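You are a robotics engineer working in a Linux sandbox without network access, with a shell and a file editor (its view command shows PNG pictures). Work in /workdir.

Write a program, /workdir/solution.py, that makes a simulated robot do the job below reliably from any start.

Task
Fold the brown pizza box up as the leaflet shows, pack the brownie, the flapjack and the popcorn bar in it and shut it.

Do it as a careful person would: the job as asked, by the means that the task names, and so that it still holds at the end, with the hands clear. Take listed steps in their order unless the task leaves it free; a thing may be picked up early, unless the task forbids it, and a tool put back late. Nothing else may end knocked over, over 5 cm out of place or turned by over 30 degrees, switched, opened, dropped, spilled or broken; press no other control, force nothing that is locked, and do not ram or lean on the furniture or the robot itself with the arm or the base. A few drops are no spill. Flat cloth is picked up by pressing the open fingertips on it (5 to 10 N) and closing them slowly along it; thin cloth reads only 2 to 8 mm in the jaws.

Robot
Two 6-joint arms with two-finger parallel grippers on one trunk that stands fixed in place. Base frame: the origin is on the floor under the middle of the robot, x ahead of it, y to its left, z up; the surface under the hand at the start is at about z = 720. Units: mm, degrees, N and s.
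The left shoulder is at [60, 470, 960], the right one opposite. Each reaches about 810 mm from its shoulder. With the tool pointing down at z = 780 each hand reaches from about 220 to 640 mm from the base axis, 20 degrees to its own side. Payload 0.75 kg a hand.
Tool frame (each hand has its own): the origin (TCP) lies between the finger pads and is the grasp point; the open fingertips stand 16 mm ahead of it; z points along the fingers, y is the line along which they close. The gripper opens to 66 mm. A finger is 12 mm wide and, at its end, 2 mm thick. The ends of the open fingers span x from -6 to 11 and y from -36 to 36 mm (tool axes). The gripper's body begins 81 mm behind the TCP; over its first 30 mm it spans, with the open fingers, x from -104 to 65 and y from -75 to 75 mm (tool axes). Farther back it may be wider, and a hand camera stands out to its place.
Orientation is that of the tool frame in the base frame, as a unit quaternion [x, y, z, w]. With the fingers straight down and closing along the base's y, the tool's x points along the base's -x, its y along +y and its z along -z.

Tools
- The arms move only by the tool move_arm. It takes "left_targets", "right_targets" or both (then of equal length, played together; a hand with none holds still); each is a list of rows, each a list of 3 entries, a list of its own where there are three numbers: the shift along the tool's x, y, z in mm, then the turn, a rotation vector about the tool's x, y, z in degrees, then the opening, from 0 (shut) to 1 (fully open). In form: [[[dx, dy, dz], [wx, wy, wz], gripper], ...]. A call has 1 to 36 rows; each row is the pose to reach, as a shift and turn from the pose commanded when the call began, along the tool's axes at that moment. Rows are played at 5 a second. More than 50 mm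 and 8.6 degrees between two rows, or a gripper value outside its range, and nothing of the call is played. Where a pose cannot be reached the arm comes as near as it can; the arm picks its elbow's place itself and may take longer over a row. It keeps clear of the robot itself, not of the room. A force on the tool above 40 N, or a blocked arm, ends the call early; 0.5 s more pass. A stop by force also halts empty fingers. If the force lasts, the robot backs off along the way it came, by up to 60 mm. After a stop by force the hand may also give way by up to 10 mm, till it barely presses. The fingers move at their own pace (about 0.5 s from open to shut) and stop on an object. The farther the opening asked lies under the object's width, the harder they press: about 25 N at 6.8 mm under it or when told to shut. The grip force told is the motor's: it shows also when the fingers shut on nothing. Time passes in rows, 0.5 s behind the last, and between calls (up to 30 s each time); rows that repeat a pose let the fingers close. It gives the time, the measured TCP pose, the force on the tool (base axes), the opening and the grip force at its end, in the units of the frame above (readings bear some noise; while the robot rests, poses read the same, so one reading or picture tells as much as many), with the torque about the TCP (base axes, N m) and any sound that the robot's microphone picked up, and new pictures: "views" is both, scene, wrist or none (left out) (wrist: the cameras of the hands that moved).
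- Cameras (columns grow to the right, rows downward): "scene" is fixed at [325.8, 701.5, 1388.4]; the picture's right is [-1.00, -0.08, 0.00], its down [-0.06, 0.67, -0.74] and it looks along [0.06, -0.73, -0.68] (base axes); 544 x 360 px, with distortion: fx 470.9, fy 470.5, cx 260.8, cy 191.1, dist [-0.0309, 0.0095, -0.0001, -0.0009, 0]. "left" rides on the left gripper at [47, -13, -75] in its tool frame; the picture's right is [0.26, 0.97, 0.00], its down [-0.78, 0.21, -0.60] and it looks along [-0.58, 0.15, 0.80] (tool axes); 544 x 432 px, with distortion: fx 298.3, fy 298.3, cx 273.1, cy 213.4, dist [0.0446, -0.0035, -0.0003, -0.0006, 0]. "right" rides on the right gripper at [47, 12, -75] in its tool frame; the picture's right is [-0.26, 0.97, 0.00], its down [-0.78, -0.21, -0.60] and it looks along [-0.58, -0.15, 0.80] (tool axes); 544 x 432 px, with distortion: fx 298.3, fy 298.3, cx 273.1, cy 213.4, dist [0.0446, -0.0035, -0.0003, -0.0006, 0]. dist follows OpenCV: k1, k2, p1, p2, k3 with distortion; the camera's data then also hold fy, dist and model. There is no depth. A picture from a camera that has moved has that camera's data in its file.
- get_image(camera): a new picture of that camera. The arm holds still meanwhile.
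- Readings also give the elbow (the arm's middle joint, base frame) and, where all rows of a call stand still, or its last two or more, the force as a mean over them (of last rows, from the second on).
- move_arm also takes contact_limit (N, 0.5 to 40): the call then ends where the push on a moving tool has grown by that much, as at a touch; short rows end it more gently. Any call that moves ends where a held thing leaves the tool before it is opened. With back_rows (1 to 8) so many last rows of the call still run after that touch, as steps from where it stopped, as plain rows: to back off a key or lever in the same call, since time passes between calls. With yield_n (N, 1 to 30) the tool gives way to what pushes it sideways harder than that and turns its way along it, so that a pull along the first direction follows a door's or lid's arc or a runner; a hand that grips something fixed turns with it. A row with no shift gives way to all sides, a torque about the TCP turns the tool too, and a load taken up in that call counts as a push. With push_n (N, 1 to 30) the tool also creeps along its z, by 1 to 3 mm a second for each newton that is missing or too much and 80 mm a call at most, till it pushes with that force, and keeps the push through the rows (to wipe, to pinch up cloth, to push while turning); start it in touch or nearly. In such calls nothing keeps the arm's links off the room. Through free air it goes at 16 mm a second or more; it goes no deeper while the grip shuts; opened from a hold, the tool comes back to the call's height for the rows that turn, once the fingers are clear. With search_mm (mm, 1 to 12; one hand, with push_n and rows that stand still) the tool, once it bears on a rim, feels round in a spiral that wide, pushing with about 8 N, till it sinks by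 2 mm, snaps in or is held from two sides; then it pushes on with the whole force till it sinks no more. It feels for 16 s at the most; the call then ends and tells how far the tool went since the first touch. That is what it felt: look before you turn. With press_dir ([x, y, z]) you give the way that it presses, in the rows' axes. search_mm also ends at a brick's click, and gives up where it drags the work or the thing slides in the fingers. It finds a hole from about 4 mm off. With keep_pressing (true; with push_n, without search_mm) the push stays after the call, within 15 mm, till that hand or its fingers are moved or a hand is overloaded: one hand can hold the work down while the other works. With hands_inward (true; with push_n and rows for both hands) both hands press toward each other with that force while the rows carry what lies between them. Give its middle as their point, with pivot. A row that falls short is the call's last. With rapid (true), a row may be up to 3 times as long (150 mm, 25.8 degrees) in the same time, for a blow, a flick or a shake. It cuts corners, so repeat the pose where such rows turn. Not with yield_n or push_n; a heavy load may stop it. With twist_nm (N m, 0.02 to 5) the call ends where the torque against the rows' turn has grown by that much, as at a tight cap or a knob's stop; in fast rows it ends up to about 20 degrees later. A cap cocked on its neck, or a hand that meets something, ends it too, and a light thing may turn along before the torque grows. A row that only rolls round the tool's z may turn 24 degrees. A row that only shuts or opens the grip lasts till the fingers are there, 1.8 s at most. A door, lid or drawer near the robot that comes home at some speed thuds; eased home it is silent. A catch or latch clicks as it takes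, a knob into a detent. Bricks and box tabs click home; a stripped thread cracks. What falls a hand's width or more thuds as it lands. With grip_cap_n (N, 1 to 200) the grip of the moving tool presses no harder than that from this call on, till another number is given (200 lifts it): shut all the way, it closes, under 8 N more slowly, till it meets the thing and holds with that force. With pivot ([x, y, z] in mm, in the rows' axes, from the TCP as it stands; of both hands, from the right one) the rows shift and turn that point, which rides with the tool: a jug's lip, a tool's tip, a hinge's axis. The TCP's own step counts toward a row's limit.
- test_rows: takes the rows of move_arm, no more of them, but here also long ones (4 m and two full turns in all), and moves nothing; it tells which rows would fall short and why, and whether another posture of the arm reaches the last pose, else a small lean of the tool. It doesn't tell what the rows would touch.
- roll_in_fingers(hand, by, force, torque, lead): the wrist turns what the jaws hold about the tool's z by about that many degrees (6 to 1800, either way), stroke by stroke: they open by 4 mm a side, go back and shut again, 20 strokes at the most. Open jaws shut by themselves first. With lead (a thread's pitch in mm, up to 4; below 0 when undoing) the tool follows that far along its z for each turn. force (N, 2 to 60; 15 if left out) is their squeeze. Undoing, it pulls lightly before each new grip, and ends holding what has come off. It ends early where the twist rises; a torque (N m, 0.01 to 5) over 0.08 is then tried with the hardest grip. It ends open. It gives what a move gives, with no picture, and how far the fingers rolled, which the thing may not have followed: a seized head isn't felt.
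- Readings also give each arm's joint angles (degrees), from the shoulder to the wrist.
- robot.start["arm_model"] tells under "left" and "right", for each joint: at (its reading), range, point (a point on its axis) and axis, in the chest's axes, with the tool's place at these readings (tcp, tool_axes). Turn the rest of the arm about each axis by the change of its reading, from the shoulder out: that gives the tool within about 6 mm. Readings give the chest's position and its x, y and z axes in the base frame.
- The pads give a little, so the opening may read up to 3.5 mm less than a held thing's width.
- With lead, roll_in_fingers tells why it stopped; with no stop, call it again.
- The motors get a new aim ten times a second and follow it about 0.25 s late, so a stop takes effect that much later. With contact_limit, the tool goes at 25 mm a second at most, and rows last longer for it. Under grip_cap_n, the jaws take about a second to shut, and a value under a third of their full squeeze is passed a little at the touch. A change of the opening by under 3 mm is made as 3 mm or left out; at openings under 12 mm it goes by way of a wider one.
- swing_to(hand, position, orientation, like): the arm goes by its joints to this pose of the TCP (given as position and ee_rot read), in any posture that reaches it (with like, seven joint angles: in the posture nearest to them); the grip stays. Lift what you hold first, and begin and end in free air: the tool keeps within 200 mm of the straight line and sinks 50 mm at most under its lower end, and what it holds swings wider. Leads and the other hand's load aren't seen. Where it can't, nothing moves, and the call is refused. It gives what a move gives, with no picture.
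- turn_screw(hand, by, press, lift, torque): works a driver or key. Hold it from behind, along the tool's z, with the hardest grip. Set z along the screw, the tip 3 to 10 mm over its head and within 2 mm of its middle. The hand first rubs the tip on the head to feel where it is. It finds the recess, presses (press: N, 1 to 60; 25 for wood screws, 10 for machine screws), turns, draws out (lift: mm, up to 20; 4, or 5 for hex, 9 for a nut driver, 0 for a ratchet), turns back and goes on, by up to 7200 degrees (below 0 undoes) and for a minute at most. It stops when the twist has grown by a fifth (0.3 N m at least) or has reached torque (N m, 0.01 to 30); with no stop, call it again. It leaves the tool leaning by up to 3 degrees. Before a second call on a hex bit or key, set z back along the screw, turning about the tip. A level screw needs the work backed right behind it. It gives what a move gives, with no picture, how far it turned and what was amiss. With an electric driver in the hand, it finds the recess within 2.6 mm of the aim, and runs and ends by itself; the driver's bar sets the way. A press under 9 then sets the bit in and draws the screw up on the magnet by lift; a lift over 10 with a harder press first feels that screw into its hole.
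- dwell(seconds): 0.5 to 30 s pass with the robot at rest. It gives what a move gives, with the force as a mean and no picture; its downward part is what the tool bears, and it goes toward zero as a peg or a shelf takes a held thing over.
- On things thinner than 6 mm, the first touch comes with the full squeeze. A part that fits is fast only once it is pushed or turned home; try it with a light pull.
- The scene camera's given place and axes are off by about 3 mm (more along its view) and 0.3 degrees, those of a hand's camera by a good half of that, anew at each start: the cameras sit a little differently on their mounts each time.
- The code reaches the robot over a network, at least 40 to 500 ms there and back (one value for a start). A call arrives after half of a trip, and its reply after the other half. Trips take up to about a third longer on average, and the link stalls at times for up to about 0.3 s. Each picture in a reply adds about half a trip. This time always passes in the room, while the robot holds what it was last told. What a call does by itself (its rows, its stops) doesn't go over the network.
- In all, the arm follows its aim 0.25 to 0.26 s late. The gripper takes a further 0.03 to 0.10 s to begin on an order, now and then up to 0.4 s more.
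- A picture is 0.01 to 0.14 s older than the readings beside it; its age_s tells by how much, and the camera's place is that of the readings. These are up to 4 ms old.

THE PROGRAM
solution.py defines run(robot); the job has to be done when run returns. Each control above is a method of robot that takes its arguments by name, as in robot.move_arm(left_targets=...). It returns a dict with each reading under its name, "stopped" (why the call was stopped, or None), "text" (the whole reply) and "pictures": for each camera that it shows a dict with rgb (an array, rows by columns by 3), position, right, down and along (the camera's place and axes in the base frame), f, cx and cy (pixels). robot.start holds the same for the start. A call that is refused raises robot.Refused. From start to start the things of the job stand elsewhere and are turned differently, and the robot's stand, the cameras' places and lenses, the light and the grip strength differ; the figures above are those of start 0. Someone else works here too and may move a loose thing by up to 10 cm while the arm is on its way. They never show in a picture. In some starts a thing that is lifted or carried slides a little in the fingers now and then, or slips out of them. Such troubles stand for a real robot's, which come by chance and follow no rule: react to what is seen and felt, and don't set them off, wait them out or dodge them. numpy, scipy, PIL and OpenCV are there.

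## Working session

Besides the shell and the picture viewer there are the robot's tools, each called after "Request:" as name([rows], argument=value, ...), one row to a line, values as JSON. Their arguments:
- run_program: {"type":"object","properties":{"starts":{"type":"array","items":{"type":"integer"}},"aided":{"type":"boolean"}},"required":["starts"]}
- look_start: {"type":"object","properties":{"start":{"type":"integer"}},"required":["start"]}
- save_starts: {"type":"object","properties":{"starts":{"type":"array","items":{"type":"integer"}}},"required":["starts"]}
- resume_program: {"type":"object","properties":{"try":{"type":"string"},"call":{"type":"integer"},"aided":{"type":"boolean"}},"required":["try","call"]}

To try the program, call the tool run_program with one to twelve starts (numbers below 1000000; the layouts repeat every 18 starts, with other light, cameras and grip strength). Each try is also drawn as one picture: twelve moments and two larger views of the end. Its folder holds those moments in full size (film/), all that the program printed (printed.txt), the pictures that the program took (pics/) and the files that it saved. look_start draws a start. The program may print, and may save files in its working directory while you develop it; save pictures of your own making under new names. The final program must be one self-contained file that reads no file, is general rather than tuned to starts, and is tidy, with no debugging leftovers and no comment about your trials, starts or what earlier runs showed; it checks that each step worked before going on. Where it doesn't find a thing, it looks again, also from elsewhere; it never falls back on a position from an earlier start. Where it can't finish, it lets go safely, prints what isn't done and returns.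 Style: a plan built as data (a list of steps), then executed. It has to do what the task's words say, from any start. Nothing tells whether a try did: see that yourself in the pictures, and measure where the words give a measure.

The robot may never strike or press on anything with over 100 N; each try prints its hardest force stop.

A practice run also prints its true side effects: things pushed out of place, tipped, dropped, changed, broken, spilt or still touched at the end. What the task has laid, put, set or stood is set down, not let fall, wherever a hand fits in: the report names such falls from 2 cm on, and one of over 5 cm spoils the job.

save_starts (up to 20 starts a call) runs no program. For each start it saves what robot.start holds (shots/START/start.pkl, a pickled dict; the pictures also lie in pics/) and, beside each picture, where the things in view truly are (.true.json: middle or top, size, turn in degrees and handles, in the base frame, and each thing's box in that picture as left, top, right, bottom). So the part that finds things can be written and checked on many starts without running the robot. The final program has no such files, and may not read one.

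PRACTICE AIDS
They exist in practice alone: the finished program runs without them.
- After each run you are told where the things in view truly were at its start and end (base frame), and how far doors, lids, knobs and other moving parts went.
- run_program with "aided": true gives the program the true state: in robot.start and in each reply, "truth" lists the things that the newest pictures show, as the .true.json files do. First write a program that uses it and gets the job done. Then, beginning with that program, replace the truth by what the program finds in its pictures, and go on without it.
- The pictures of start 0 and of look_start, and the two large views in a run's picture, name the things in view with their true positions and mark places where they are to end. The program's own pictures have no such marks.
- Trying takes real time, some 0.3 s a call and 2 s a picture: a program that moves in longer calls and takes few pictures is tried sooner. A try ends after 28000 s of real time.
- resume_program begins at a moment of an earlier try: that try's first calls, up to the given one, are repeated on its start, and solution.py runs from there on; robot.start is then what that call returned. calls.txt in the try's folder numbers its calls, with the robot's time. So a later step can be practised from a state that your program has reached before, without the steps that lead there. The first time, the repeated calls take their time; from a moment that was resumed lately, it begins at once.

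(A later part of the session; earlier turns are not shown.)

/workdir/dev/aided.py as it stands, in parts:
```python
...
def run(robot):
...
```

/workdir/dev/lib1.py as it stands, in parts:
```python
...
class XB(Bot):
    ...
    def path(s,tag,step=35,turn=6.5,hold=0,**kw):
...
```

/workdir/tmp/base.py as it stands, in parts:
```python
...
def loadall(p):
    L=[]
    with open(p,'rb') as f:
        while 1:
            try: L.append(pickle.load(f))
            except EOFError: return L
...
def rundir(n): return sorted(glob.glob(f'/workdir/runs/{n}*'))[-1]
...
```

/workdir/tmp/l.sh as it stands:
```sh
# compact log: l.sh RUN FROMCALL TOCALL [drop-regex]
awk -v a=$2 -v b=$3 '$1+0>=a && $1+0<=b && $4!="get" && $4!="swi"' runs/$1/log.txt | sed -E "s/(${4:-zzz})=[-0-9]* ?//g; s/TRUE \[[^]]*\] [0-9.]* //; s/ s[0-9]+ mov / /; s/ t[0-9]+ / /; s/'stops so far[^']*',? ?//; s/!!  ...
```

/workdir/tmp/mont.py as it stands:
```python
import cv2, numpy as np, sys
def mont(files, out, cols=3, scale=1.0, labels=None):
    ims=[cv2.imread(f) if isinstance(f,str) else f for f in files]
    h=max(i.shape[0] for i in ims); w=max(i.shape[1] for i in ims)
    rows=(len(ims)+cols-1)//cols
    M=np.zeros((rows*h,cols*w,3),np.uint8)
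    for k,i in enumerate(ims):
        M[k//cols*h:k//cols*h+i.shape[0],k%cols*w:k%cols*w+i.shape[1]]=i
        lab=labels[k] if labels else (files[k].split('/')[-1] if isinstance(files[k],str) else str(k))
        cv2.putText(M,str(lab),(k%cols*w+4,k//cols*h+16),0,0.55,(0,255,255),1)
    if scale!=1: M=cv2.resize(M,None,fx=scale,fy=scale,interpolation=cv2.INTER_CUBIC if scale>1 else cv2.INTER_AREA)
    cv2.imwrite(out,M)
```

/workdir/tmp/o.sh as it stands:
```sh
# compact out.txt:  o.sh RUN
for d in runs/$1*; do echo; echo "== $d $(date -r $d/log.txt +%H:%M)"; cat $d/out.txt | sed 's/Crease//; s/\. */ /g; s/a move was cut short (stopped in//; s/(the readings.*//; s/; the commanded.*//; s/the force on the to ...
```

Request:
run_program(starts=[0,3,9,10,11], aided=true)

```text
start 0: the program ran to its end; ended at 398 s after 147 calls; force stops 0; side effects: none; picture: runs/025_start0/film.png
truly, at the start (base frame, mm): brown pizza box middle [369.0, -119.0, 721.0], turned -165.0 degrees; brownie middle [451.0, 268.0, 736.0], turned -119.0 degrees; brown pizza box inside top [370.0, -121.0, 723.0], turned -165.0 degrees; flapjack middle [511.0, 232.0, 736.0], turned -123.0 degrees; popcorn bar middle [571.0, 196.0, 736.0], turned -120.0 degrees; brown pizza box front wall middle [339.0, -7.0, 721.0], turned to -0.0 degrees (shut 90.0, open 0.0); brown pizza box wall top middle [331.0, 20.0, 721.0], turned to -0.0 degrees (shut 90.0, open 0.0); brown pizza box right side middle [262.0, -149.0, 721.0], turned to 0.0 degrees (shut 90.0, open 0.0); brown pizza box right front ear middle [231.0, -35.0, 721.0], turned to -0.0 degrees (shut 90.0, open 0.0); brown pizza box inner wall middle [324.0, 46.0, 721.0], turned to 0.0 degrees (shut 90.0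, open 0.0); brown pizza box left side middle [477.0, -90.0, 721.0], turned to 0.0 degrees (shut 90.0, open 0.0); brown pizza box left front ear middle [445.0, 23.0, 721.0], turned to -0.0 degrees (shut 90.0, open 0.0); brown pizza box back wall middle [400.0, -231.0, 721.0], turned to -0.0 degrees (shut 90.0, open 0.0); brown pizza box right back ear middle [293.0, -260.0, 721.0], turned to 0.0 degrees (shut 90.0, open 0.0); brown pizza box left back ear middle [507.0, -202.0, 721.0], turned to 0.0 degrees (shut 90.0, open 0.0); small baking tray middle [511.0, 232.0, 723.0], turned -121.0 degrees
truly, at the end (base frame, mm): brown pizza box middle [389.0, -70.0, 722.0], turned -179.0 degrees; brownie middle [451.0, 268.0, 736.0], turned -119.0 degrees; brown pizza box inside top [389.0, -72.0, 723.0], turned -179.0 degrees; flapjack middle [511.0, 232.0, 736.0], turned -123.0 degrees; popcorn bar middle [571.0, 196.0, 736.0], turned -120.0 degrees; brown pizza box left side middle [477.0, -68.0, 746.0], turned to 86.7 degrees (shut 90.0, open 0.0); brown pizza box back wall middle [392.0, -186.0, 722.0], turned to -0.2 degrees (shut 90.0, open 0.0); brown pizza box left front ear middle [481.0, 49.0, 746.0], turned to -12.3 degrees (shut 90.0, open 0.0); brown pizza box left lid wing middle [495.0, -298.0, 722.0], turned to 0.2 degrees (shut 90.0, open 0.0); leaflet middle [692.0, -143.0, 853.0], turned -100.0 degrees; brown pizza box front wall middle [387.0, 46.0, 722.0], turned to 0.1 degrees (shut 90.0, open 0.0); brown pizza box lid middle [394.0, -297.0, 721.0], turned to 0.1 degrees (shut 90.0, open 0.0); brown pizza box right side middle [278.0, -73.0, 722.0], turned to 1.3 degrees (shut 90.0, open 0.0); brown pizza box right back ear middle [281.0, -188.0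, 722.0], turned to 0.3 degrees (shut 90.0, open 0.0); brown pizza box wall top middle [386.0, 74.0, 722.0], turned to 0.0 degrees (shut 90.0, open 0.0); brown pizza box inner wall middle [385.0, 101.0, 722.0], turned to -0.0 degrees (shut 90.0, open 0.0)
truly, parts that move: brown pizza box front wall turns from 90 (shut) to 0 (open) degrees: -0 at the start, -0 to 0.3 on the way, 0.1 at the end; brown pizza box wall top turns from 90 (shut) to 0 (open) degrees: -0 at the start, -0 to -0 on the way, 0 at the end; brown pizza box right side turns from 90 (shut) to 0 (open) degrees: 0 at the start, 0 to 3.7 on the way, 1.3 at the end; brown pizza box right front ear turns from 90 (shut) to 0 (open) degrees: -0 at the start, -0 to 0.4 on the way, 0.4 at the end; brown pizza box inner wall turns from 90 (shut) to 0 (open) degrees: 0 at the start, 0 to 0 on the way, -0 at the end; brown pizza box left side turns from 90 (shut) to 0 (open) degrees: 0 at the start, 0 to 147 on the way, 86.7 at the end; brown pizza box left front ear turns from 90 (shut) to 0 (open) degrees: -0 at the start, -28.4 to -0 on the way, -12.3 at the end; brown pizza box back wall turns from 90 (shut) to 0 (open) degrees: -0 at the start, -0.2 to 0.1 on the way, -0.2 at the end
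FAILED 2

start 3: the program ran to its end; ended at 1275 s after 496 calls; force stops 1, the hardest at 40 N; side effects: none; picture: runs/025_start3/film.png
truly, at the start (base frame, mm): brown pizza box middle [330.0, -104.0, 721.0], turned 158.0 degrees; brownie middle [428.0, 330.0, 736.0], turned -155.0 degrees; brown pizza box inside top [330.0, -106.0, 723.0], turned 158.0 degrees; flapjack middle [456.0, 265.0, 736.0], turned -159.0 degrees; popcorn bar middle [484.0, 201.0, 736.0], turned -156.0 degrees; brown pizza box front wall middle [374.0, 3.0, 721.0], turned to -0.0 degrees (shut 90.0, open 0.0); brown pizza box wall top middle [384.0, 29.0, 721.0], turned to -0.0 degrees (shut 90.0, open 0.0); brown pizza box inner wall middle [395.0, 55.0, 721.0], turned to -0.0 degrees (shut 90.0, open 0.0); brown pizza box right front ear middle [271.0, 46.0, 721.0], turned to -0.0 degrees (shut 90.0, open 0.0); brown pizza box right side middle [227.0, -63.0, 721.0], turned to -0.0 degrees (shut 90.0, open 0.0); brown pizza box left front ear middle [477.0, -37.0, 721.0], turned to -0.0 degrees (shut 90.0, open 0.0); brown pizza box left side middle [433.0, -146.0, 721.0], turned to -0.0 degrees (shut 90.0, open 0.0); brown pizza box back wall middle [287.0, -212.0, 721.0], turned to -0.0 degrees (shut 90.0, open 0.0); small baking tray middle [456.0, 265.0, 723.0], turned -157.0 degrees; brown pizza box right back ear middle [184.0, -170.0, 721.0], turned to 0.0 degrees (shut 90.0, open 0.0); brown pizza box left back ear middle [390.0, -253.0, 721.0], turned to 0.0 degrees (shut 90.0, open 0.0)
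truly, at the end (base frame, mm): brown pizza box middle [417.0, -30.0, 722.0], turned -179.0 degrees; brownie middle [428.0, 330.0, 736.0], turned -155.0 degrees; brown pizza box inside top [417.0, -32.0, 723.0], turned -179.0 degrees; flapjack middle [456.0, 265.0, 736.0], turned -159.0 degrees; popcorn bar middle [484.0, 201.0, 736.0], turned -156.0 degrees; brown pizza box lid flap middle [422.0, -344.0, 762.0], turned to 78.3 degrees (shut 90.0, open 0.0); brown pizza box inner wall middle [415.0, 78.0, 780.0], turned to 33.9 degrees (shut 90.0, open 0.0); brown pizza box lid middle [421.0, -257.0, 732.0], turned to 6.7 degrees (shut 90.0, open 0.0); brown pizza box left front ear middle [475.0, 62.0, 749.0], turned to 83.8 degrees (shut 90.0, open 0.0); brown pizza box front wall middle [414.0, 79.0, 739.0], turned to 45.0 degrees (shut 90.0, open 0.0); brown pizza box right front ear middle [354.0, 60.0, 750.0], turned to 83.4 degrees (shut 90.0, open 0.0); brown pizza box left lid wing middle [502.0, -256.0, 751.0], turned to 93.2 degrees (shut 90.0, open 0.0); brown pizza box right lid wing middle [340.0, -260.0, 751.0], turned to 95.1 degrees (shut 90.0, open 0.0); brown pizza box left side middle [505.0, -29.0, 746.0], turned to 84.5 degrees (shut 90.0, open 0.0); brown pizza box right side middle [327.0, -32.0, 746.0], turned to 82.4 degrees (shut 90.0, open 0.0); brown pizza box left back ear middle [480.0, -116.0, 748.0], turned to 93.5 degrees (shut 90.0, open 0.0)
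truly, parts that move: brown pizza box front wall turns from 90 (shut) to 0 (open) degrees: -0 at the start, -0.2 to 90.5 on the way, 45 at the end; brown pizza box wall top turns from 90 (shut) to 0 (open) degrees: -0 at the start, -0 to 98.3 on the way, 56.7 at the end; brown pizza box inner wall turns from 90 (shut) to 0 (open) degrees: -0 at the start, -1.4 to 63.1 on the way, 33.9 at the end; brown pizza box right front ear turns from 90 (shut) to 0 (open) degrees: -0 at the start, -28.1 to 155.8 on the way, 83.4 at the end; brown pizza box right side turns from 90 (shut) to 0 (open) degrees: -0 at the start, -0 to 146.9 on the way, 82.4 at the end; brown pizza box left front ear turns from 90 (shut) to 0 (open) degrees: -0 at the start, -33.2 to 157.2 on the way, 83.8 at the end; brown pizza box left side turns from 90 (shut) to 0 (open) degrees: -0 at the start, -0 to 148.1 on the way, 84.5 at the end; brown pizza box back wall turns from 90 (shut) to 0 (open) degrees: -0 at the start, -0.4 to 0.2 on the way, -0 at the end
FAILED 9
EXC 'no room'

start 9: the program ran to its end; ended at 1331 s after 519 calls; force stops 0; side effects: none; picture: runs/025_start9/film.png
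truly, at the start (base frame, mm): brown pizza box middle [382.0, -154.0, 721.0], turned 170.0 degrees; brownie middle [358.0, 233.0, 736.0], turned -87.0 degrees; brown pizza box inside top [381.0, -156.0, 723.0], turned 170.0 degrees; flapjack middle [428.0, 234.0, 736.0], turned -91.0 degrees; popcorn bar middle [498.0, 235.0, 736.0], turned -88.0 degrees; brown pizza box right side middle [272.0, -134.0, 721.0], turned to 0.0 degrees (shut 90.0, open 0.0); brown pizza box front wall middle [403.0, -40.0, 721.0], turned to -0.0 degrees (shut 90.0, open 0.0); brown pizza box right front ear middle [294.0, -19.0, 721.0], turned to -0.0 degrees (shut 90.0, open 0.0); brown pizza box wall top middle [408.0, -13.0, 721.0], turned to -0.0 degrees (shut 90.0, open 0.0); brown pizza box inner wall middle [413.0, 14.0, 721.0], turned to 0.0 degrees (shut 90.0, open 0.0); brown pizza box back wall middle [361.0, -269.0, 721.0], turned to -0.0 degrees (shut 90.0, open 0.0); brown pizza box right back ear middle [252.0, -248.0, 721.0], turned to 0.0 degrees (shut 90.0, open 0.0); brown pizza box left side middle [491.0, -174.0, 721.0], turned to 0.0 degrees (shut 90.0, open 0.0); brown pizza box left front ear middle [512.0, -59.0, 721.0], turned to -0.0 degrees (shut 90.0, open 0.0); brown pizza box left back ear middle [470.0, -288.0, 721.0], turned to 0.0 degrees (shut 90.0, open 0.0); brown pizza box lid middle [341.0, -378.0, 721.0], turned to 0.0 degrees (shut 90.0, open 0.0)
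truly, at the end (base frame, mm): brown pizza box middle [453.0, -5.0, 721.0], turned 178.0 degrees; brownie middle [358.0, 233.0, 736.0], turned -87.0 degrees; brown pizza box inside top [453.0, -7.0, 723.0], turned 178.0 degrees; flapjack middle [428.0, 234.0, 736.0], turned -91.0 degrees; popcorn bar middle [498.0, 235.0, 736.0], turned -88.0 degrees; brown pizza box inner wall middle [456.0, 103.0, 780.0], turned to 33.4 degrees (shut 90.0, open 0.0); brown pizza box lid flap middle [445.0, -321.0, 741.0], turned to 83.8 degrees (shut 90.0, open 0.0); brown pizza box wall top middle [457.0, 120.0, 760.0], turned to 55.6 degrees (shut 90.0, open 0.0); brown pizza box front wall middle [456.0, 104.0, 739.0], turned to 45.5 degrees (shut 90.0, open 0.0); brown pizza box right front ear middle [393.0, 88.0, 751.0], turned to 84.7 degrees (shut 90.0, open 0.0); brown pizza box left front ear middle [516.0, 84.0, 749.0], turned to 85.8 degrees (shut 90.0, open 0.0); brown pizza box lid middle [447.0, -232.0, 722.0], turned to -0.0 degrees (shut 90.0, open 0.0); brown pizza box right lid wing middle [366.0, -233.0, 741.0], turned to 92.6 degrees (shut 90.0, open 0.0); brown pizza box left side middle [542.0, -7.0, 746.0], turned to 84.2 degrees (shut 90.0, open 0.0); brown pizza box right side middle [362.0, -3.0, 746.0], turned to 79.0 degrees (shut 90.0, open 0.0); brown pizza box left lid wing middle [548.0, -238.0, 722.0], turned to 0.0 degrees (shut 90.0, open 0.0)
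truly, parts that move: brown pizza box right side turns from 90 (shut) to 0 (open) degrees: 0 at the start, 0 to 141.3 on the way, 79 at the end; brown pizza box front wall turns from 90 (shut) to 0 (open) degrees: -0 at the start, -0.1 to 91.7 on the way, 45.5 at the end; brown pizza box right front ear turns from 90 (shut) to 0 (open) degrees: -0 at the start, -14.1 to 158.7 on the way, 84.7 at the end; brown pizza box wall top turns from 90 (shut) to 0 (open) degrees: -0 at the start, -0 to 98.2 on the way, 55.6 at the end; brown pizza box inner wall turns from 90 (shut) to 0 (open) degrees: 0 at the start, -1.3 to 61.3 on the way, 33.4 at the end; brown pizza box back wall turns from 90 (shut) to 0 (open) degrees: -0 at the start, -0.1 to 0.2 on the way, -0 at the end; brown pizza box right back ear turns from 90 (shut) to 0 (open) degrees: 0 at the start, -14 to 172 on the way, 93.1 at the end; brown pizza box left side turns from 90 (shut) to 0 (open) degrees: 0 at the start, 0 to 146.1 on the way, 84.2 at the end
FAILED 9
FAILED 10
EXC 'no room'

start 10: the program ran to its end; ended at 790 s after 334 calls; force stops 1, the hardest at 40 N; side effects: none; picture: runs/025_start10/film.png
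truly, at the start (base frame, mm): brown pizza box middle [418.0, -117.0, 721.0], turned 167.0 degrees; brownie middle [455.0, 348.0, 736.0], turned -121.0 degrees; brown pizza box inside top [418.0, -118.0, 723.0], turned 167.0 degrees; flapjack middle [514.0, 310.0, 736.0], turned -125.0 degrees; popcorn bar middle [573.0, 272.0, 736.0], turned -122.0 degrees; small baking tray middle [514.0, 310.0, 723.0], turned -123.0 degrees; brown pizza box right front ear middle [337.0, 23.0, 721.0], turned to -0.0 degrees (shut 90.0, open 0.0); brown pizza box right side middle [310.0, -92.0, 721.0], turned to 0.0 degrees (shut 90.0, open 0.0); brown pizza box front wall middle [445.0, -3.0, 721.0], turned to -0.0 degrees (shut 90.0, open 0.0); brown pizza box wall top middle [451.0, 24.0, 721.0], turned to -0.0 degrees (shut 90.0, open 0.0); brown pizza box inner wall middle [457.0, 51.0, 721.0], turned to 0.0 degrees (shut 90.0, open 0.0); brown pizza box right back ear middle [284.0, -204.0, 721.0], turned to 0.0 degrees (shut 90.0, open 0.0); brown pizza box back wall middle [392.0, -230.0, 721.0], turned to -0.0 degrees (shut 90.0, open 0.0); brown pizza box left front ear middle [553.0, -27.0, 721.0], turned to -0.0 degrees (shut 90.0, open 0.0); brown pizza box left side middle [527.0, -142.0, 721.0], turned to 0.0 degrees (shut 90.0, open 0.0); brown pizza box left back ear middle [501.0, -254.0, 721.0], turned to 0.0 degrees (shut 90.0, open 0.0)
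truly, at the end (base frame, mm): brown pizza box middle [373.0, -48.0, 721.0], turned -178.0 degrees; brownie middle [455.0, 348.0, 736.0], turned -121.0 degrees; brown pizza box inside top [373.0, -49.0, 723.0], turned -178.0 degrees; flapjack middle [514.0, 310.0, 736.0], turned -125.0 degrees; popcorn bar middle [573.0, 272.0, 736.0], turned -122.0 degrees; brown pizza box inner wall middle [370.0, 53.0, 777.0], turned to 64.7 degrees (shut 90.0, open 0.0); brown pizza box wall top middle [369.0, 75.0, 763.0], turned to 38.0 degrees (shut 90.0, open 0.0); brown pizza box front wall middle [369.0, 59.0, 741.0], turned to 51.2 degrees (shut 90.0, open 0.0); brown pizza box right front ear middle [311.0, 41.0, 748.0], turned to 85.0 degrees (shut 90.0, open 0.0); brown pizza box left back ear middle [437.0, -132.0, 748.0], turned to 93.4 degrees (shut 90.0, open 0.0); brown pizza box right back ear middle [315.0, -136.0, 747.0], turned to 92.9 degrees (shut 90.0, open 0.0); brown pizza box left side middle [461.0, -45.0, 746.0], turned to 85.5 degrees (shut 90.0, open 0.0); brown pizza box back wall middle [377.0, -164.0, 721.0], turned to 0.0 degrees (shut 90.0, open 0.0); brown pizza box right side middle [285.0, -50.0, 746.0], turned to 86.9 degrees (shut 90.0, open 0.0); brown pizza box lid middle [380.0, -275.0, 721.0], turned to -0.0 degrees (shut 90.0, open 0.0); brown pizza box left lid wing middle [481.0, -275.0, 722.0], turned to 0.1 degrees (shut 90.0, open 0.0)
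truly, parts that move: brown pizza box right front ear turns from 90 (shut) to 0 (open) degrees: -0 at the start, -27.9 to 158 on the way, 85 at the end; brown pizza box right side turns from 90 (shut) to 0 (open) degrees: 0 at the start, 0 to 146.6 on the way, 86.9 at the end; brown pizza box front wall turns from 90 (shut) to 0 (open) degrees: -0 at the start, -0.2 to 92.4 on the way, 51.2 at the end; brown pizza box wall top turns from 90 (shut) to 0 (open) degrees: -0 at the start, -0.2 to 71 on the way, 38 at the end; brown pizza box inner wall turns from 90 (shut) to 0 (open) degrees: 0 at the start, -1.3 to 110.9 on the way, 64.7 at the end; brown pizza box right back ear turns from 90 (shut) to 0 (open) degrees: 0 at the start, -27.9 to 172 on the way, 92.9 at the end; brown pizza box back wall turns from 90 (shut) to 0 (open) degrees: -0 at the start, -0.4 to 0.3 on the way, 0 at the end; brown pizza box left front ear turns from 90 (shut) to 0 (open) degrees: -0 at the start, -22.7 to 157.6 on the way, 84.7 at the end
FAILED 9

start 11: the program ran to its end; ended at 735 s after 347 calls; force stops 0; side effects: none; picture: runs/025_start11/film.png
truly, at the start (base frame, mm): brown pizza box middle [345.0, -84.0, 721.0], turned 170.0 degrees; brownie middle [389.0, 250.0, 736.0], turned -56.0 degrees; brown pizza box inside top [345.0, -86.0, 723.0], turned 170.0 degrees; flapjack middle [449.0, 287.0, 736.0], turned -60.0 degrees; popcorn bar middle [508.0, 325.0, 736.0], turned -57.0 degrees; small baking tray middle [449.0, 287.0, 723.0], turned -58.0 degrees; brown pizza box front wall middle [365.0, 30.0, 721.0], turned to -0.0 degrees (shut 90.0, open 0.0); brown pizza box wall top middle [370.0, 58.0, 721.0], turned to -0.0 degrees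 (shut 90.0, open 0.0); brown pizza box inner wall middle [374.0, 85.0, 721.0], turned to 0.0 degrees (shut 90.0, open 0.0); brown pizza box left front ear middle [475.0, 13.0, 721.0], turned to -0.0 degrees (shut 90.0, open 0.0); brown pizza box right side middle [236.0, -66.0, 721.0], turned to 0.0 degrees (shut 90.0, open 0.0); brown pizza box left side middle [455.0, -103.0, 721.0], turned to 0.0 degrees (shut 90.0, open 0.0); brown pizza box back wall middle [326.0, -199.0, 721.0], turned to -0.0 degrees (shut 90.0, open 0.0); brown pizza box right back ear middle [216.0, -180.0, 721.0], turned to 0.0 degrees (shut 90.0, open 0.0); brown pizza box left back ear middle [435.0, -217.0, 721.0], turned to 0.0 degrees (shut 90.0, open 0.0); leaflet middle [704.0, -103.0, 853.0], turned -92.0 degrees
truly, at the end (base frame, mm): brown pizza box middle [369.0, -60.0, 722.0], turned -159.0 degrees; brownie middle [389.0, 250.0, 736.0], turned -56.0 degrees; brown pizza box inside top [370.0, -62.0, 723.0], turned -159.0 degrees; flapjack middle [449.0, 287.0, 736.0], turned -60.0 degrees; popcorn bar middle [508.0, 325.0, 736.0], turned -57.0 degrees; brown pizza box inner wall middle [330.0, 40.0, 779.0], turned to 36.9 degrees (shut 90.0, open 0.0); brown pizza box wall top middle [324.0, 57.0, 759.0], turned to 54.9 degrees (shut 90.0, open 0.0); brown pizza box left front ear middle [395.0, 47.0, 751.0], turned to 85.6 degrees (shut 90.0, open 0.0); brown pizza box front wall middle [330.0, 42.0, 739.0], turned to 44.6 degrees (shut 90.0, open 0.0); brown pizza box right front ear middle [281.0, 1.0, 750.0], turned to 89.3 degrees (shut 90.0, open 0.0); brown pizza box lid flap middle [488.0, -372.0, 722.0], turned to 0.5 degrees (shut 90.0, open 0.0); brown pizza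 box lid middle [450.0, -273.0, 721.0], turned to 0.0 degrees (shut 90.0, open 0.0); brown pizza box left side middle [454.0, -28.0, 746.0], turned to 78.2 degrees (shut 90.0, open 0.0); brown pizza box right side middle [285.0, -92.0, 746.0], turned to 82.4 degrees (shut 90.0, open 0.0); brown pizza box right lid wing middle [357.0, -312.0, 722.0], turned to 0.1 degrees (shut 90.0, open 0.0); brown pizza box left lid wing middle [546.0, -240.0, 722.0], turned to 0.1 degrees (shut 90.0, open 0.0)
truly, parts that move: brown pizza box front wall turns from 90 (shut) to 0 (open) degrees: -0 at the start, -0.1 to 89.8 on the way, 44.6 at the end; brown pizza box wall top turns from 90 (shut) to 0 (open) degrees: -0 at the start, -0 to 97.7 on the way, 54.9 at the end; brown pizza box inner wall turns from 90 (shut) to 0 (open) degrees: 0 at the start, -1.3 to 67.1 on the way, 36.9 at the end; brown pizza box left front ear turns from 90 (shut) to 0 (open) degrees: -0 at the start, -33.2 to 160 on the way, 85.6 at the end; brown pizza box right side turns from 90 (shut) to 0 (open) degrees: 0 at the start, 0 to 153.7 on the way, 82.4 at the end; brown pizza box left side turns from 90 (shut) to 0 (open) degrees: 0 at the start, 0 to 148.1 on the way, 78.2 at the end; brown pizza box back wall turns from 90 (shut) to 0 (open) degrees: -0 at the start, -0.4 to 0.3 on the way, 0 at the end; brown pizza box right back ear turns from 90 (shut) to 0 (open) degrees: 0 at the start, -54.9 to 172 on the way, 93.1 at the end
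FAILED 9
EXC 'no room'
```

```bash
cd /workdir; bash tmp/o.sh 025 | cut -c1-330
```

```text
== runs/025_start0 13:28

 0 t35|16 k0 |26 FS=6 k1 |35 FS=17 k2 |
 1 t113|44 Side FS=87 FFE=-12 FBE=-12 |
 2 t150|59 k0 |70 k1 |79 Carry |79 k2 |86 k2 |96 k3 |105 k0 |114 Carry |114 k1 |121 k1 |131 k2 |140 Carry |140 k3 |FAILED 2|
== runs/025_start10 13:42

 0 t34|16 k0 |26 FS=16 k1 |
 1 t80|35 Side FFE=-9 FS=85 FBE=-9 |
 2 t123|50 k0 |61 k1 |70 NS=10 k2 |79 NS=24 |
 3 t226|88 Side NFE=-13 NS=86 NBE=-13 |
 4 t268|103 Carry |103 Ear |110 Ear FBE=94 |
 5 t328|124 Ear NS=84 NBE=93 |
 6 t361|138 Ear FFE=85 |
 7 t388|151 Ear NFE=85 |
 8 t421|165 NS=86 k0 |176 k1 |185 top=5 inner=-1 k2 |194 k3 |203 top=7 k0 |212 Carry FS=86 |212 FS=86 k1 |218 top=10 k1 |228 top=13 |237 top=16 |
 9 t623|246 Lock NS=78 front=50 top=38 inner=63 FS=77 |272 Lock NS=80 front=91 FS=76 |293 ! row 4 (left hand): at 40 N |311 ! row 5 (left hand): the held thing left the tool|FAILED 9|
== runs/025_start11 13:41

 0 t36|16 FS=3 k0 |26 FS=18 k1 |
 1 t83|35 Side FFE=-15 FS=87 FBE=-15 |
 2 t125|50 Carry |50 k0 |56 k0 |67 k1 |76 Carry |76 k2 |82 NS=18 k2 |
 3 t238|92 Side NS=90 NBE=-27 NFE=-27 |
 4 t275|107 Ear FS=84 FBE=93 |
 5 t299|120 Ear NS=85 NBE=93 |
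 6 t323|133 Ear FFE=86 |
 7 t347|146 Ear NFE=90 |
 8 t379|159 Carry FS=87 |159 FS=87 k0 |166 top=8 k0 |176 top=11 k1 |185 top=16 |
 9 t463|194 ! row 6 (left hand): the held thing left the tool|220 ! row 6 (left hand): the held thing left the tool|242 ! row 6 (left hand): the held thing left the tool|264 Lock inner=38 NS=82 FS=78 |FAILED 9|
 13 t620|286 Lid front=45 |302 Lid |317 Lid |332 Lid |347 ! there is no room for it|
== runs/025_start3 13:57

 0 t39|16 k0 |26 k1 |35 FS=10 k2 |44 FS=23 |
 1 t133|53 Side FFE=-15 FS=88 FBE=-15 |
 2 t177|68 k0 |79 Carry |79 k1 |85 k1 |95 NS=2 k2 |104 Carry |104 k3 |110 NS=19 k3 |
 3 t322|120 Side NFE=-13 NS=87 NBE=-13 |
 4 t368|136 Carry |136 Ear |143 Ear FS=84 FBE=94 |
 5 t432|157 Carry FS=88 |157 Ear FS=88 |164 Ear NS=85 NBE=94 |
 6 t494|177 Ear FFE=85 FS=85 |
 7 t529|191 Ear NFE=84 |
 8 t563|204 Carry FS=88 |204 FS=88 k0 |211 top=7 k0 |221 top=10 k1 |230 top=12 |239 |
 9 t680|248 ! row 6 (left hand): the held thing left the tool|273 ! row 6 (left hand): the held thing left the tool|295 ! row 6 (left hand): the held thing left the tool|318 Lock inner=35 NS=82 FS=77 |FAILED 9|
 10 t864|341 Carry FS=81 |341 FS=81 k0 |349 k0 |358 k1 |367 FW=11 k2 |376 FW=26 |385 FW=36 |394 FW=59 |403 FW=94 |
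 11 t1056|411 Carry FS=85 |411 FS=85 k0 |417 NW=21 k0 |426 ! row 19 (right hand): at 40 N |438 NW=67 |447 NW=95 |
 12 t1166|455 flap=22 k0 |464 flap=60 |473 flap=95 |
 13 t1236|481 Lid front=45 lid=7 flap=78 |496 ! there is no room for it|
== runs/025_start9 14:02

 0 t36|16 k0 |26 k1 |35 k2 |44 k3 |53 FS=5 k0 |62 Drag |62 k1 |69 FS=18 k1 |
 1 t201|78 Side FS=86 FFE=-12 FBE=-12 |
 2 t245|93 k0 |104 k1 |113 Carry |113 k2 |119 NS=4 k2 |129 NS=18 k3 |
 3 t367|138 Side NS=83 |
 4 t417|154 Ear FBE=94 |
 5 t443|167 Ear NBE=94 |
 6 t469|180 Ear FFE=87 |
 7 t497|193 Ear NFE=86 |
 8 t531|206 Carry FS=87 |206 FS=87 k0 |212 top=2 k0 |222 k1 |231 top=6 k2 |240 top=10 k3 |249 top=13 |258 top=15 |
 9 t682|267 Carry |267 Lock |274 Lock NS=76 front=51 top=56 inner=34 FS=79 |301 Lock NS=79 FS=80 |323 Lock |FAILED 9|
 10 t855|344 k0 |354 k1 |363 k2 |372 k3 |381 Carry FS=84 |381 FS=84 k0 |387 k0 |397 k1 |406 k2 |415 k3 |424 k0 |FAILED 10|
 11 t1102|433 k0 |442 k1 |451 NW=22 k2 |460 NW=62 |469 NW=93 |
 12 t1220|477 flap=21 k0 |487 flap=65 |496 flap=95 |
 13 t1294|504 Lid front=46 flap=84 |519 ! there is no room for it|
```

```bash
cd /workdir; grep -il "click\|sound" runs/025*/log.txt; grep -ih "click\|sound" runs/025*/log.txt | sed 's/TRUE.*!!/ /' | cut -c1-200; bash tmp/l.sh 025_start10 254 292 'FBE|NBE|FW|NW'; echo; bash tmp/l.sh 025_start9 283 300 'FBE|NBE|FW|NW'
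```

```text
254 l6: e[-0.3 -3.4 -1.8] F[3 -9 -2] g0.0/23.2 inner=4 top=25 NS=86 FS=85 FFE=84 NFE=85 
255 l6: e[-0.5 -0.8 -0.5] F[1 -5 -5] g0.0/23.5 inner=11 top=40 front=8 NS=86 FS=85 FFE=84 NFE=85 
256 l6: e[-0.6 -0.5 0.1] F[-6 3 -3] g5.7/0.0 inner=12 top=52 front=23 FFE=84 NFE=85 NS=86 FS=85 
257 l6: e[0.3 1.5 1.6] F[-1 -0 4] g52.7/0.1 inner=10 top=68 front=48 FFE=84 NFE=85 NS=86 FS=85 
258 l6: e[0.5 0.2 -1.9] F[2 -5 5] g45.6/0.0 inner=8 top=69 front=63 FFE=85 NFE=86 NS=86 FS=84 
259 l6: e[0.6 4.1 6.3] F[7 -8 11] g45.6/0.0 inner=4 top=46 front=91 FFE=94 NFE=93 NS=85 FS=84 
260 l6: e[0.2 1.8 3.6] F[6 -10 10] g51.3/0.9 top=65 inner=14 front=92 FFE=111 NFE=109 NS=83 FS=83 
261 l6: e[-0.1 2.9 10.4] F[8 -15 16] g44.8/3.1 top=58 inner=35 front=92 FFE=111 NFE=108 NS=85 FS=85 
262 l6: e[-0.5 4.1 15.3] F[10 -18 22] g39.4/11.0 top=39 inner=66 front=91 FFE=107 NFE=105 NS=85 FS=86 
263 l6: e[-1.3 1.1 4.8] F[-3 5 4] g19.2/3.2 top=70 inner=90 front=90 FFE=92 NFE=92 NS=88 FS=88 
264 l2: e[-1.5 1.2 4.2] F[-5 8 3] g12.7/4.9 inner=102 top=71 front=90 FFE=90 NFE=90 NS=88 FS=88 
265 l6: e[-1.5 0 3.7] F[-2 2 9] g9.7/9.4 inner=108 top=70 front=90 FFE=90 NFE=90 NS=88 FS=88 
266 l6: e[-1.5 -0.2 2.8] F[-4 8 11] g9.5/10.5 inner=109 front=90 top=69 FFE=90 NFE=90 NS=88 FS=88 
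267 l4: e[-1 -1.3 2.8] F[5 -7 -1] g8.6/11.1 inner=111 front=90 top=69 FFE=90 NFE=90 NS=88 FS=88 
268 l11: e[1.2 -1.6 -5 ] F[-1 0 -4] g65.6/0.0 
269 r12: e[0.5 -1.8 -1.4] F[1 0 -6] g65.9/0.1 
273 r3: e[1.3 -0.9 -0.5] F[3 4 -3] g65.9/0.1 
274 l14: e[-1.6 1.9 1.7] F[-6 5 -5] g65.6/0.0 
277 r6: e[-0.6 -0.3 1.1] F[5 5 4] g0.0/23.8 
278 z[3.5 3.5] r7: e[-1.5 -2.4 2.9] F[2 2 19] g0.0/23.8 
279 l8: e[-1.5 0.8 2.2] F[2 -4 4] g54.8/0.0 
280 l6: e[2.6 6.2 6.1] F[5 -6 9] g52.4/2.0 top=40 inner=66 front=62 NFE=96 NS=78 FS=78 
281 l6: e[2.5 1.4 1.7] F[4 -8 6] g37.8/0.5 top=40 inner=66 front=73 NFE=111 NS=82 FS=81 
282 l6: e[2.3 0.3 2.2] F[6 -11 10] g37.8/1.0 top=40 inner=65 front=89 NFE=90 FS=92 NS=87 
283 l6: e[1.7 3.6 11.2] F[7 -14 17] g36.2/8.2 top=35 inner=68 front=91 NFE=102 FS=92 NS=87 
284 l6: e[1.8 7 21 ] F[10 -19 24] g34.6/26.6 top=28 inner=76 NFE=113 FS=92 NS=87 
285 l4: e[1.7 11.8 26 ] F[0 3 16] g32.1/30.0 top=17 inner=88 NFE=112 FS=92 NS=87 
286 l6: e[1.6 11.1 25.3] F[1 2 24] g32.1/13.2 top=19 inner=87 NFE=94 FS=92 NS=87 
287 l6: e[1.5 11.1 25.2] F[3 0 29] g32.1/13.1 top=19 inner=87 NFE=91 FS=92 NS=87 
288 l4: e[1.6 10.9 25.3] F[0 3 17] g32.1/13.0 top=19 inner=87 NFE=90 FS=92 NS=87 
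289 l11: e[1.8 -3.3 -5.1] F[-1 1 -4] g65.9/0.1 
290 r12: e[1.9 -1.2 -1.2] F[0 -0 -6] g65.9/0.1 

283 l6: e[-1.7 -2.4 0.4] F[3 -8 -2] g0.0/16.5 inner=8 top=31 FS=87 NS=81 FFE=86 NFE=85 
284 l6: e[-1.6 -0.4 0.7] F[1 -5 -4] g0.0/16.7 inner=12 top=44 front=11 FFE=86 FS=87 NS=81 NFE=85 
285 l6: e[-1.6 0.6 -1.3] F[-7 6 -3] g12.9/0.0 inner=10 top=58 front=26 FFE=86 NFE=85 FS=87 NS=81 
286 l6: e[-0.7 0.2 2.1] F[-1 -1 5] g43.9/0.0 inner=10 top=64 front=44 NFE=85 FS=87 NS=81 
287 l6: e[-0.5 0.6 0.3] F[4 -7 5] g51.7/0.0 top=70 inner=9 front=57 NFE=85 FS=87 NS=81 
288 l6: e[-0.3 -0.7 -0.8] F[5 -8 5] g44.6/0.0 inner=7 top=63 front=76 NFE=87 FS=86 NS=81 
289 l6: e[-0.3 1.4 2.4] F[4 -7 7] g51.7/2.0 top=68 inner=10 front=91 NFE=102 FS=87 NS=84 
290 l6: e[-0.5 1.4 2.1] F[7 -12 9] g46.4/0.5 top=83 inner=15 front=91 NFE=101 NS=89 FS=88 
291 l6: e[-0.9 2.1 3.1] F[4 -7 8] g40.0/2.4 top=93 inner=23 front=91 NFE=97 NS=92 FS=90 
292 l6: e[-1.2 1.1 6 ] F[6 -10 7] g26.8/5.7 top=98 inner=43 front=91 NFE=92 FS=90 NS=90 
293 l4: e[-1.3 4.1 8.9] F[-5 9 5] g18.2/17.6 top=97 inner=61 front=90 NFE=90 FS=90 NS=90 
294 l6: e[-1.4 3.9 8.9] F[-2 4 13] g18.3/13.0 top=97 inner=61 front=89 NFE=90 FS=90 NS=90 
295 l6: e[-1.5 3.8 8.9] F[4 -6 16] g18.2/13.0 top=97 inner=61 front=89 NFE=90 FS=90 NS=90 
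296 l4: e[-1.4 3.8 8.9] F[-5 7 4] g18.2/12.6 top=97 inner=61 front=89 NFE=90 FS=90 NS=90 
297 l11: e[0.2 -1.2 -5 ] F[-0 0 -5] g65.8/0.1 
298 r12: e[2.3 -2.3 0.2] F[1 0 -6] g66.0/0.1 
```

```bash
cd /workdir && python3 - <<'EOF'
import sys,glob,cv2,numpy as np; sys.path.insert(0,'tmp')
from mont import mont
f=[glob.glob(f'runs/025_start9/left_{n}_*')[0] for n in (290,292,295)]+[glob.glob(f'runs/025_start10/left_{n}_*')[0] for n in (262,264,266)]
mont([(255*(cv2.imread(i)/255)**.7).astype('uint8') for i in f],'tmp/a.png',3,1,[x[9:] for x in f])
EOF
```

```text
(no output)
```

View /workdir/tmp/a.png

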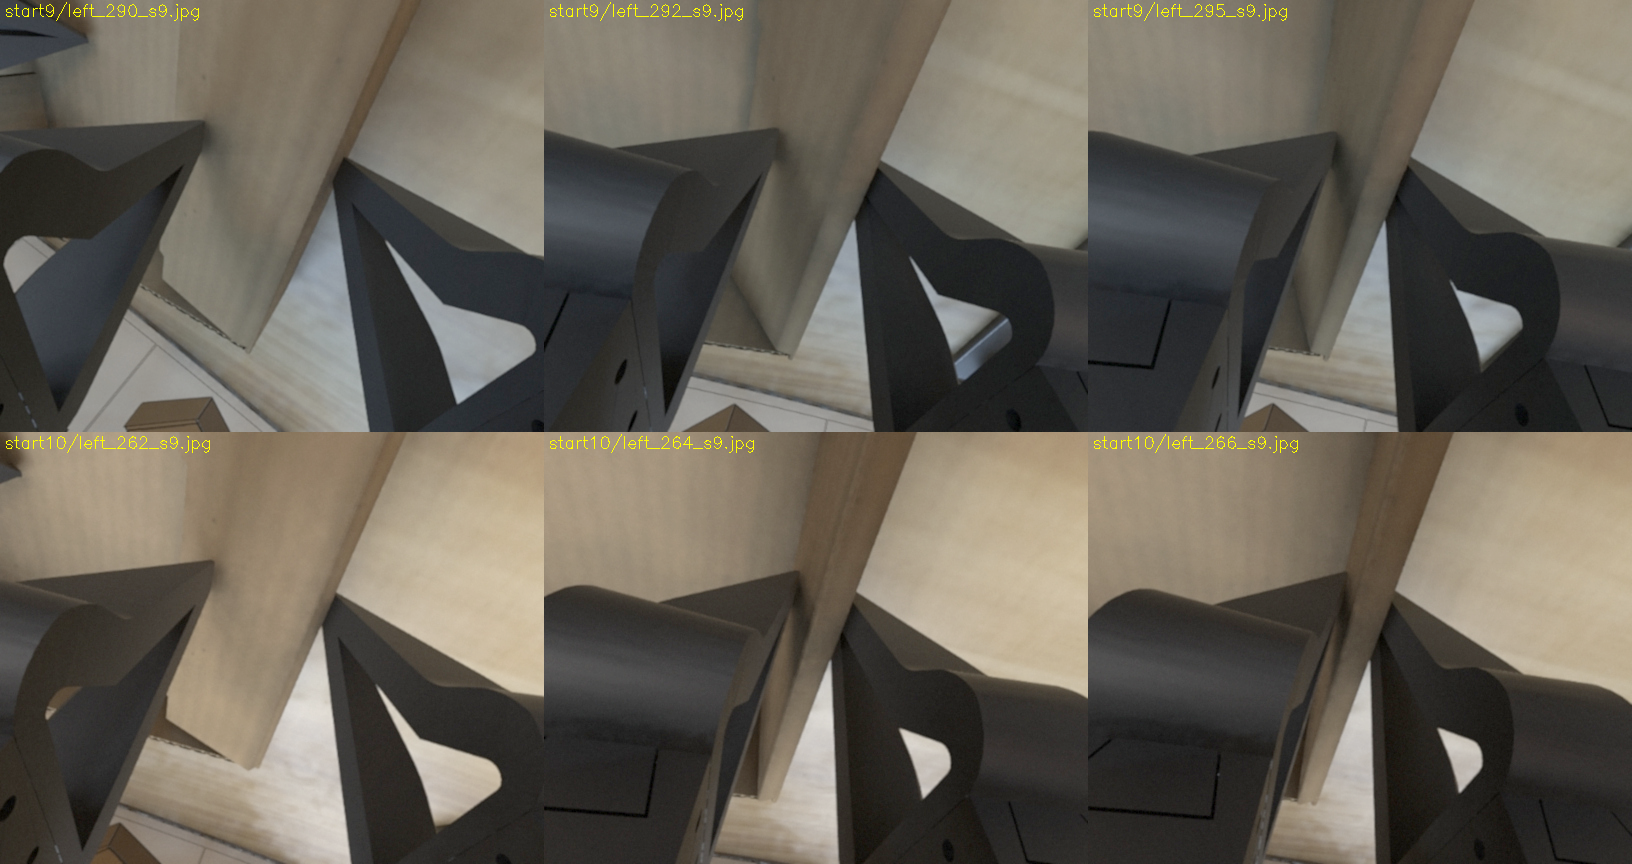

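```bash
cd /workdir && python3 - <<'EOF'
exec(open('tmp/base.py').read())
for run,ns in(('025_start9',(0,292,295)),('025_start10',(266,))):
    L=loadall(rundir(run)+'/log.pkl')
    for r in L:
        if r['n'] in ns:
            print(run,r['n'])
            for t in r['truth']:
                if t['name'][16:] in('','inner wall','wall top','front wall','left front ear'): print('  ',{k:v for k,v in t.items() if k not in('box','boxes','pixels','shut','open','unit')})
for run in('025_start3','025_start11','025_start9'):
    for r in loadall(rundir(run)+'/log.pkl'):
        T={t['name'][16:]:t for t in r.get('truth') or []}
        if r['tag']=='s9' and 'inner wall' in T and 'wall top' in T and r['pictures'] and 'left_grip_width' in r and T['inner wall']['now']>55: print(run[4:],r['n'],T['wall top']['now'],T['inner wall']['now'],T.get('front wall',{}).get('now'),r['left_grip_width'],r['left_gripper_force'],r['left_wrist_force'][2],end=' | ')
EOF
```

```text
025_start9 0
   {'name': 'brown pizza box', 'centre': [382.0, -154.0, 721.0], 'size': [173.0, 183.0, 3.0], 'yaw': 170.0, 'tilt': 0, 'foot_top_z': [720.0, 723.0]}
   {'name': 'brownie', 'centre': [358.0, 233.0, 736.0], 'size': [118.0, 38.0, 24.0], 'yaw': -87.0, 'tilt': 0, 'foot_top_z': [724.0, 748.0]}
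   {'name': 'flapjack', 'centre': [428.0, 234.0, 736.0], 'size': [118.0, 38.0, 24.0], 'yaw': -91.0, 'tilt': 0, 'foot_top_z': [724.0, 748.0]}
   {'name': 'popcorn bar', 'centre': [498.0, 235.0, 736.0], 'size': [118.0, 38.0, 24.0], 'yaw': -88.0, 'tilt': 0, 'foot_top_z': [724.0, 748.0]}
   {'name': 'brown pizza box front wall', 'centre': [403.0, -40.0, 721.0], 'moves': 'turns', 'axis': [0.98, -0.18, 0.0], 'pivot': [398.0, -64.0, 721.0], 'now': -0.0, 'shut_open': [90.0, 0.0]}
   {'name': 'brown pizza box wall top', 'centre': [408.0, -13.0, 721.0], 'moves': 'turns', 'axis': [0.98, -0.18, 0.0], 'pivot': [407.0, -16.0, 721.0], 'now': -0.0, 'shut_open': [90.0, 0.0]}
   {'name': 'brown pizza box inner wall', 'centre': [413.0, 14.0, 721.0], 'handles': [[415.0, 30.0, 721.0]], 'moves': 'turns', 'axis': [0.98, -0.18, 0.0], 'pivot': [408.0, -9.0, 721.0], 'now': 0.0, 'shut_open': [90.0, 0.0]}
   {'name': 'brown pizza box left front ear', 'centre': [512.0, -59.0, 721.0], 'handles': [[506.0, -35.0, 721.0]], 'moves': 'turns', 'axis': [0.98, -0.18, 0.0], 'pivot': [508.0, -88.0, 721.0], 'now': -0.0, 'shut_open': [90.0, 0.0]}
025_start9 292
   {'name': 'brown pizza box', 'centre': [381.0, -72.0, 721.0], 'size': [173.0, 183.0, 3.0], 'yaw': -177.0, 'tilt': 0, 'foot_top_z': [720.0, 723.0]}
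   {'name': 'brownie', 'centre': [358.0, 233.0, 736.0], 'size': [118.0, 38.0, 24.0], 'yaw': -87.0, 'tilt': 0, 'foot_top_z': [724.0, 748.0]}
   {'name': 'flapjack', 'centre': [428.0, 234.0, 736.0], 'size': [118.0, 38.0, 24.0], 'yaw': -91.0, 'tilt': 0, 'foot_top_z': [724.0, 748.0]}
   {'name': 'popcorn bar', 'centre': [498.0, 235.0, 736.0], 'size': [118.0, 38.0, 24.0], 'yaw': -88.0, 'tilt': 0, 'foot_top_z': [724.0, 748.0]}
   {'name': 'brown pizza box wall top', 'centre': [377.0, 15.0, 770.0], 'moves': 'turns', 'axis': [1.0, 0.04, 0.0], 'pivot': [377.0, 19.0, 770.0], 'now': 98.2, 'shut_open': [90.0, 0.0]}
   {'name': 'brown pizza box inner wall', 'centre': [378.0, -3.0, 750.0], 'handles': [[379.0, -13.0, 738.0]], 'moves': 'turns', 'axis': [1.0, 0.04, 0.0], 'pivot': [377.0, 12.0, 769.0], 'now': 42.9, 'shut_open': [90.0, 0.0]}
   {'name': 'brown pizza box front wall', 'centre': [377.0, 19.0, 746.0], 'moves': 'turns', 'axis': [1.0, 0.04, 0.0], 'pivot': [377.0, 19.0, 721.0], 'now': 90.6, 'shut_open': [90.0, 0.0]}
025_start9 295
   {'name': 'brown pizza box', 'centre': [381.0, -72.0, 721.0], 'size': [173.0, 183.0, 3.0], 'yaw': -177.0, 'tilt': 0, 'foot_top_z': [720.0, 723.0]}
   {'name': 'brownie', 'centre': [358.0, 233.0, 736.0], 'size': [118.0, 38.0, 24.0], 'yaw': -87.0, 'tilt': 0, 'foot_top_z': [724.0, 748.0]}
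   {'name': 'flapjack', 'centre': [428.0, 234.0, 736.0], 'size': [118.0, 38.0, 24.0], 'yaw': -91.0, 'tilt': 0, 'foot_top_z': [724.0, 748.0]}
   {'name': 'popcorn bar', 'centre': [498.0, 235.0, 736.0], 'size': [118.0, 38.0, 24.0], 'yaw': -88.0, 'tilt': 0, 'foot_top_z': [724.0, 748.0]}
   {'name': 'brown pizza box wall top', 'centre': [377.0, 16.0, 770.0], 'moves': 'turns', 'axis': [1.0, 0.04, 0.0], 'pivot': [377.0, 20.0, 770.0], 'now': 97.1, 'shut_open': [90.0, 0.0]}
   {'name': 'brown pizza box inner wall', 'centre': [378.0, 4.0, 747.0], 'handles': [[378.0, -2.0, 732.0]], 'moves': 'turns', 'axis': [1.0, 0.04, 0.0], 'pivot': [378.0, 13.0, 770.0], 'now': 61.2, 'shut_open': [90.0, 0.0]}
   {'name': 'brown pizza box front wall', 'centre': [377.0, 20.0, 746.0], 'moves': 'turns', 'axis': [1.0, 0.04, 0.0], 'pivot': [377.0, 19.0, 721.0], 'now': 89.2, 'shut_open': [90.0, 0.0]}
025_start10 266
   {'name': 'brown pizza box', 'centre': [370.0, -52.0, 721.0], 'size': [173.0, 183.0, 3.0], 'yaw': -178.0, 'tilt': 0, 'foot_top_z': [720.0, 723.0]}
   {'name': 'brownie', 'centre': [455.0, 348.0, 736.0], 'size': [118.0, 38.0, 24.0], 'yaw': -121.0, 'tilt': 0, 'foot_top_z': [724.0, 748.0]}
   {'name': 'flapjack', 'centre': [514.0, 310.0, 736.0], 'size': [118.0, 38.0, 24.0], 'yaw': -125.0, 'tilt': 0, 'foot_top_z': [724.0, 748.0]}
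   {'name': 'popcorn bar', 'centre': [573.0, 272.0, 736.0], 'size': [118.0, 38.0, 24.0], 'yaw': -122.0, 'tilt': 0, 'foot_top_z': [724.0, 748.0]}
   {'name': 'brown pizza box inner wall', 'centre': [367.0, 33.0, 749.0], 'handles': [[367.0, 32.0, 733.0]], 'moves': 'turns', 'axis': [1.0, 0.04, 0.0], 'pivot': [367.0, 33.0, 773.0], 'now': 109.2, 'shut_open': [90.0, 0.0]}
   {'name': 'brown pizza box front wall', 'centre': [367.0, 40.0, 746.0], 'moves': 'turns', 'axis': [1.0, 0.04, 0.0], 'pivot': [367.0, 39.0, 721.0], 'now': 89.9, 'shut_open': [90.0, 0.0]}
   {'name': 'brown pizza box wall top', 'centre': [367.0, 36.0, 772.0], 'moves': 'turns', 'axis': [1.0, 0.04, 0.0], 'pivot': [367.0, 40.0, 770.0], 'now': 69.4, 'shut_open': [90.0, 0.0]}
   {'name': 'brown pizza box left front ear', 'centre': [425.0, 38.0, 747.0], 'handles': [[402.0, 37.0, 738.0]], 'moves': 'turns', 'axis': [0.03, 0.0, 1.0], 'pivot': [454.0, 39.0, 747.0], 'now': 89.9, 'shut_open': [90.0, 0.0]}
start3 333 96.4 62.9 88.7 16.5 28.3 1.3 | start3 334 96.2 63.1 88.7 16.7 14.3 9.8 | start3 335 96.2 63.1 88.7 16.7 13.8 12.6 | start3 336 96.2 63.1 88.7 16.7 13.9 -1.0 | start11 211 96.6 62.4 88.9 18.7 20.5 0.7 | start11 233 97.0 58.3 89.1 21.2 3.0 -0.1 | start11 255 96.2 63.2 88.8 18.0 22.8 1.2 | start11 277 96.3 63.0 88.7 18.0 13.4 1.6 | start11 278 93.8 66.5 88.8 17.3 22.5 1.9 | start11 279 93.5 66.9 88.8 17.7 12.1 7.0 | start11 280 93.5 67.0 88.8 17.5 11.6 11.0 | start11 281 93.4 67.1 88.8 17.5 11.7 -1.0 | start9 293 96.8 61.2 89.5 18.2 17.6 4.9 | start9 294 97.0 61.3 89.4 18.3 13.0 13.3 | start9 295 97.1 61.2 89.2 18.2 13.0 15.9 | start9 296 97.2 61.2 89.2 18.2 12.6 3.7 | start9 336 46.0 59.2 91.4 36.0 19.1 13.3 | start9 337 50.5 56.4 90.5 35.1 11.8 21.3 | start9 338 51.0 56.5 90.4 35.0 11.5 22.9 | start9 339 51.5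 56.5 90.1 35.0 11.4 13.6 | 
```

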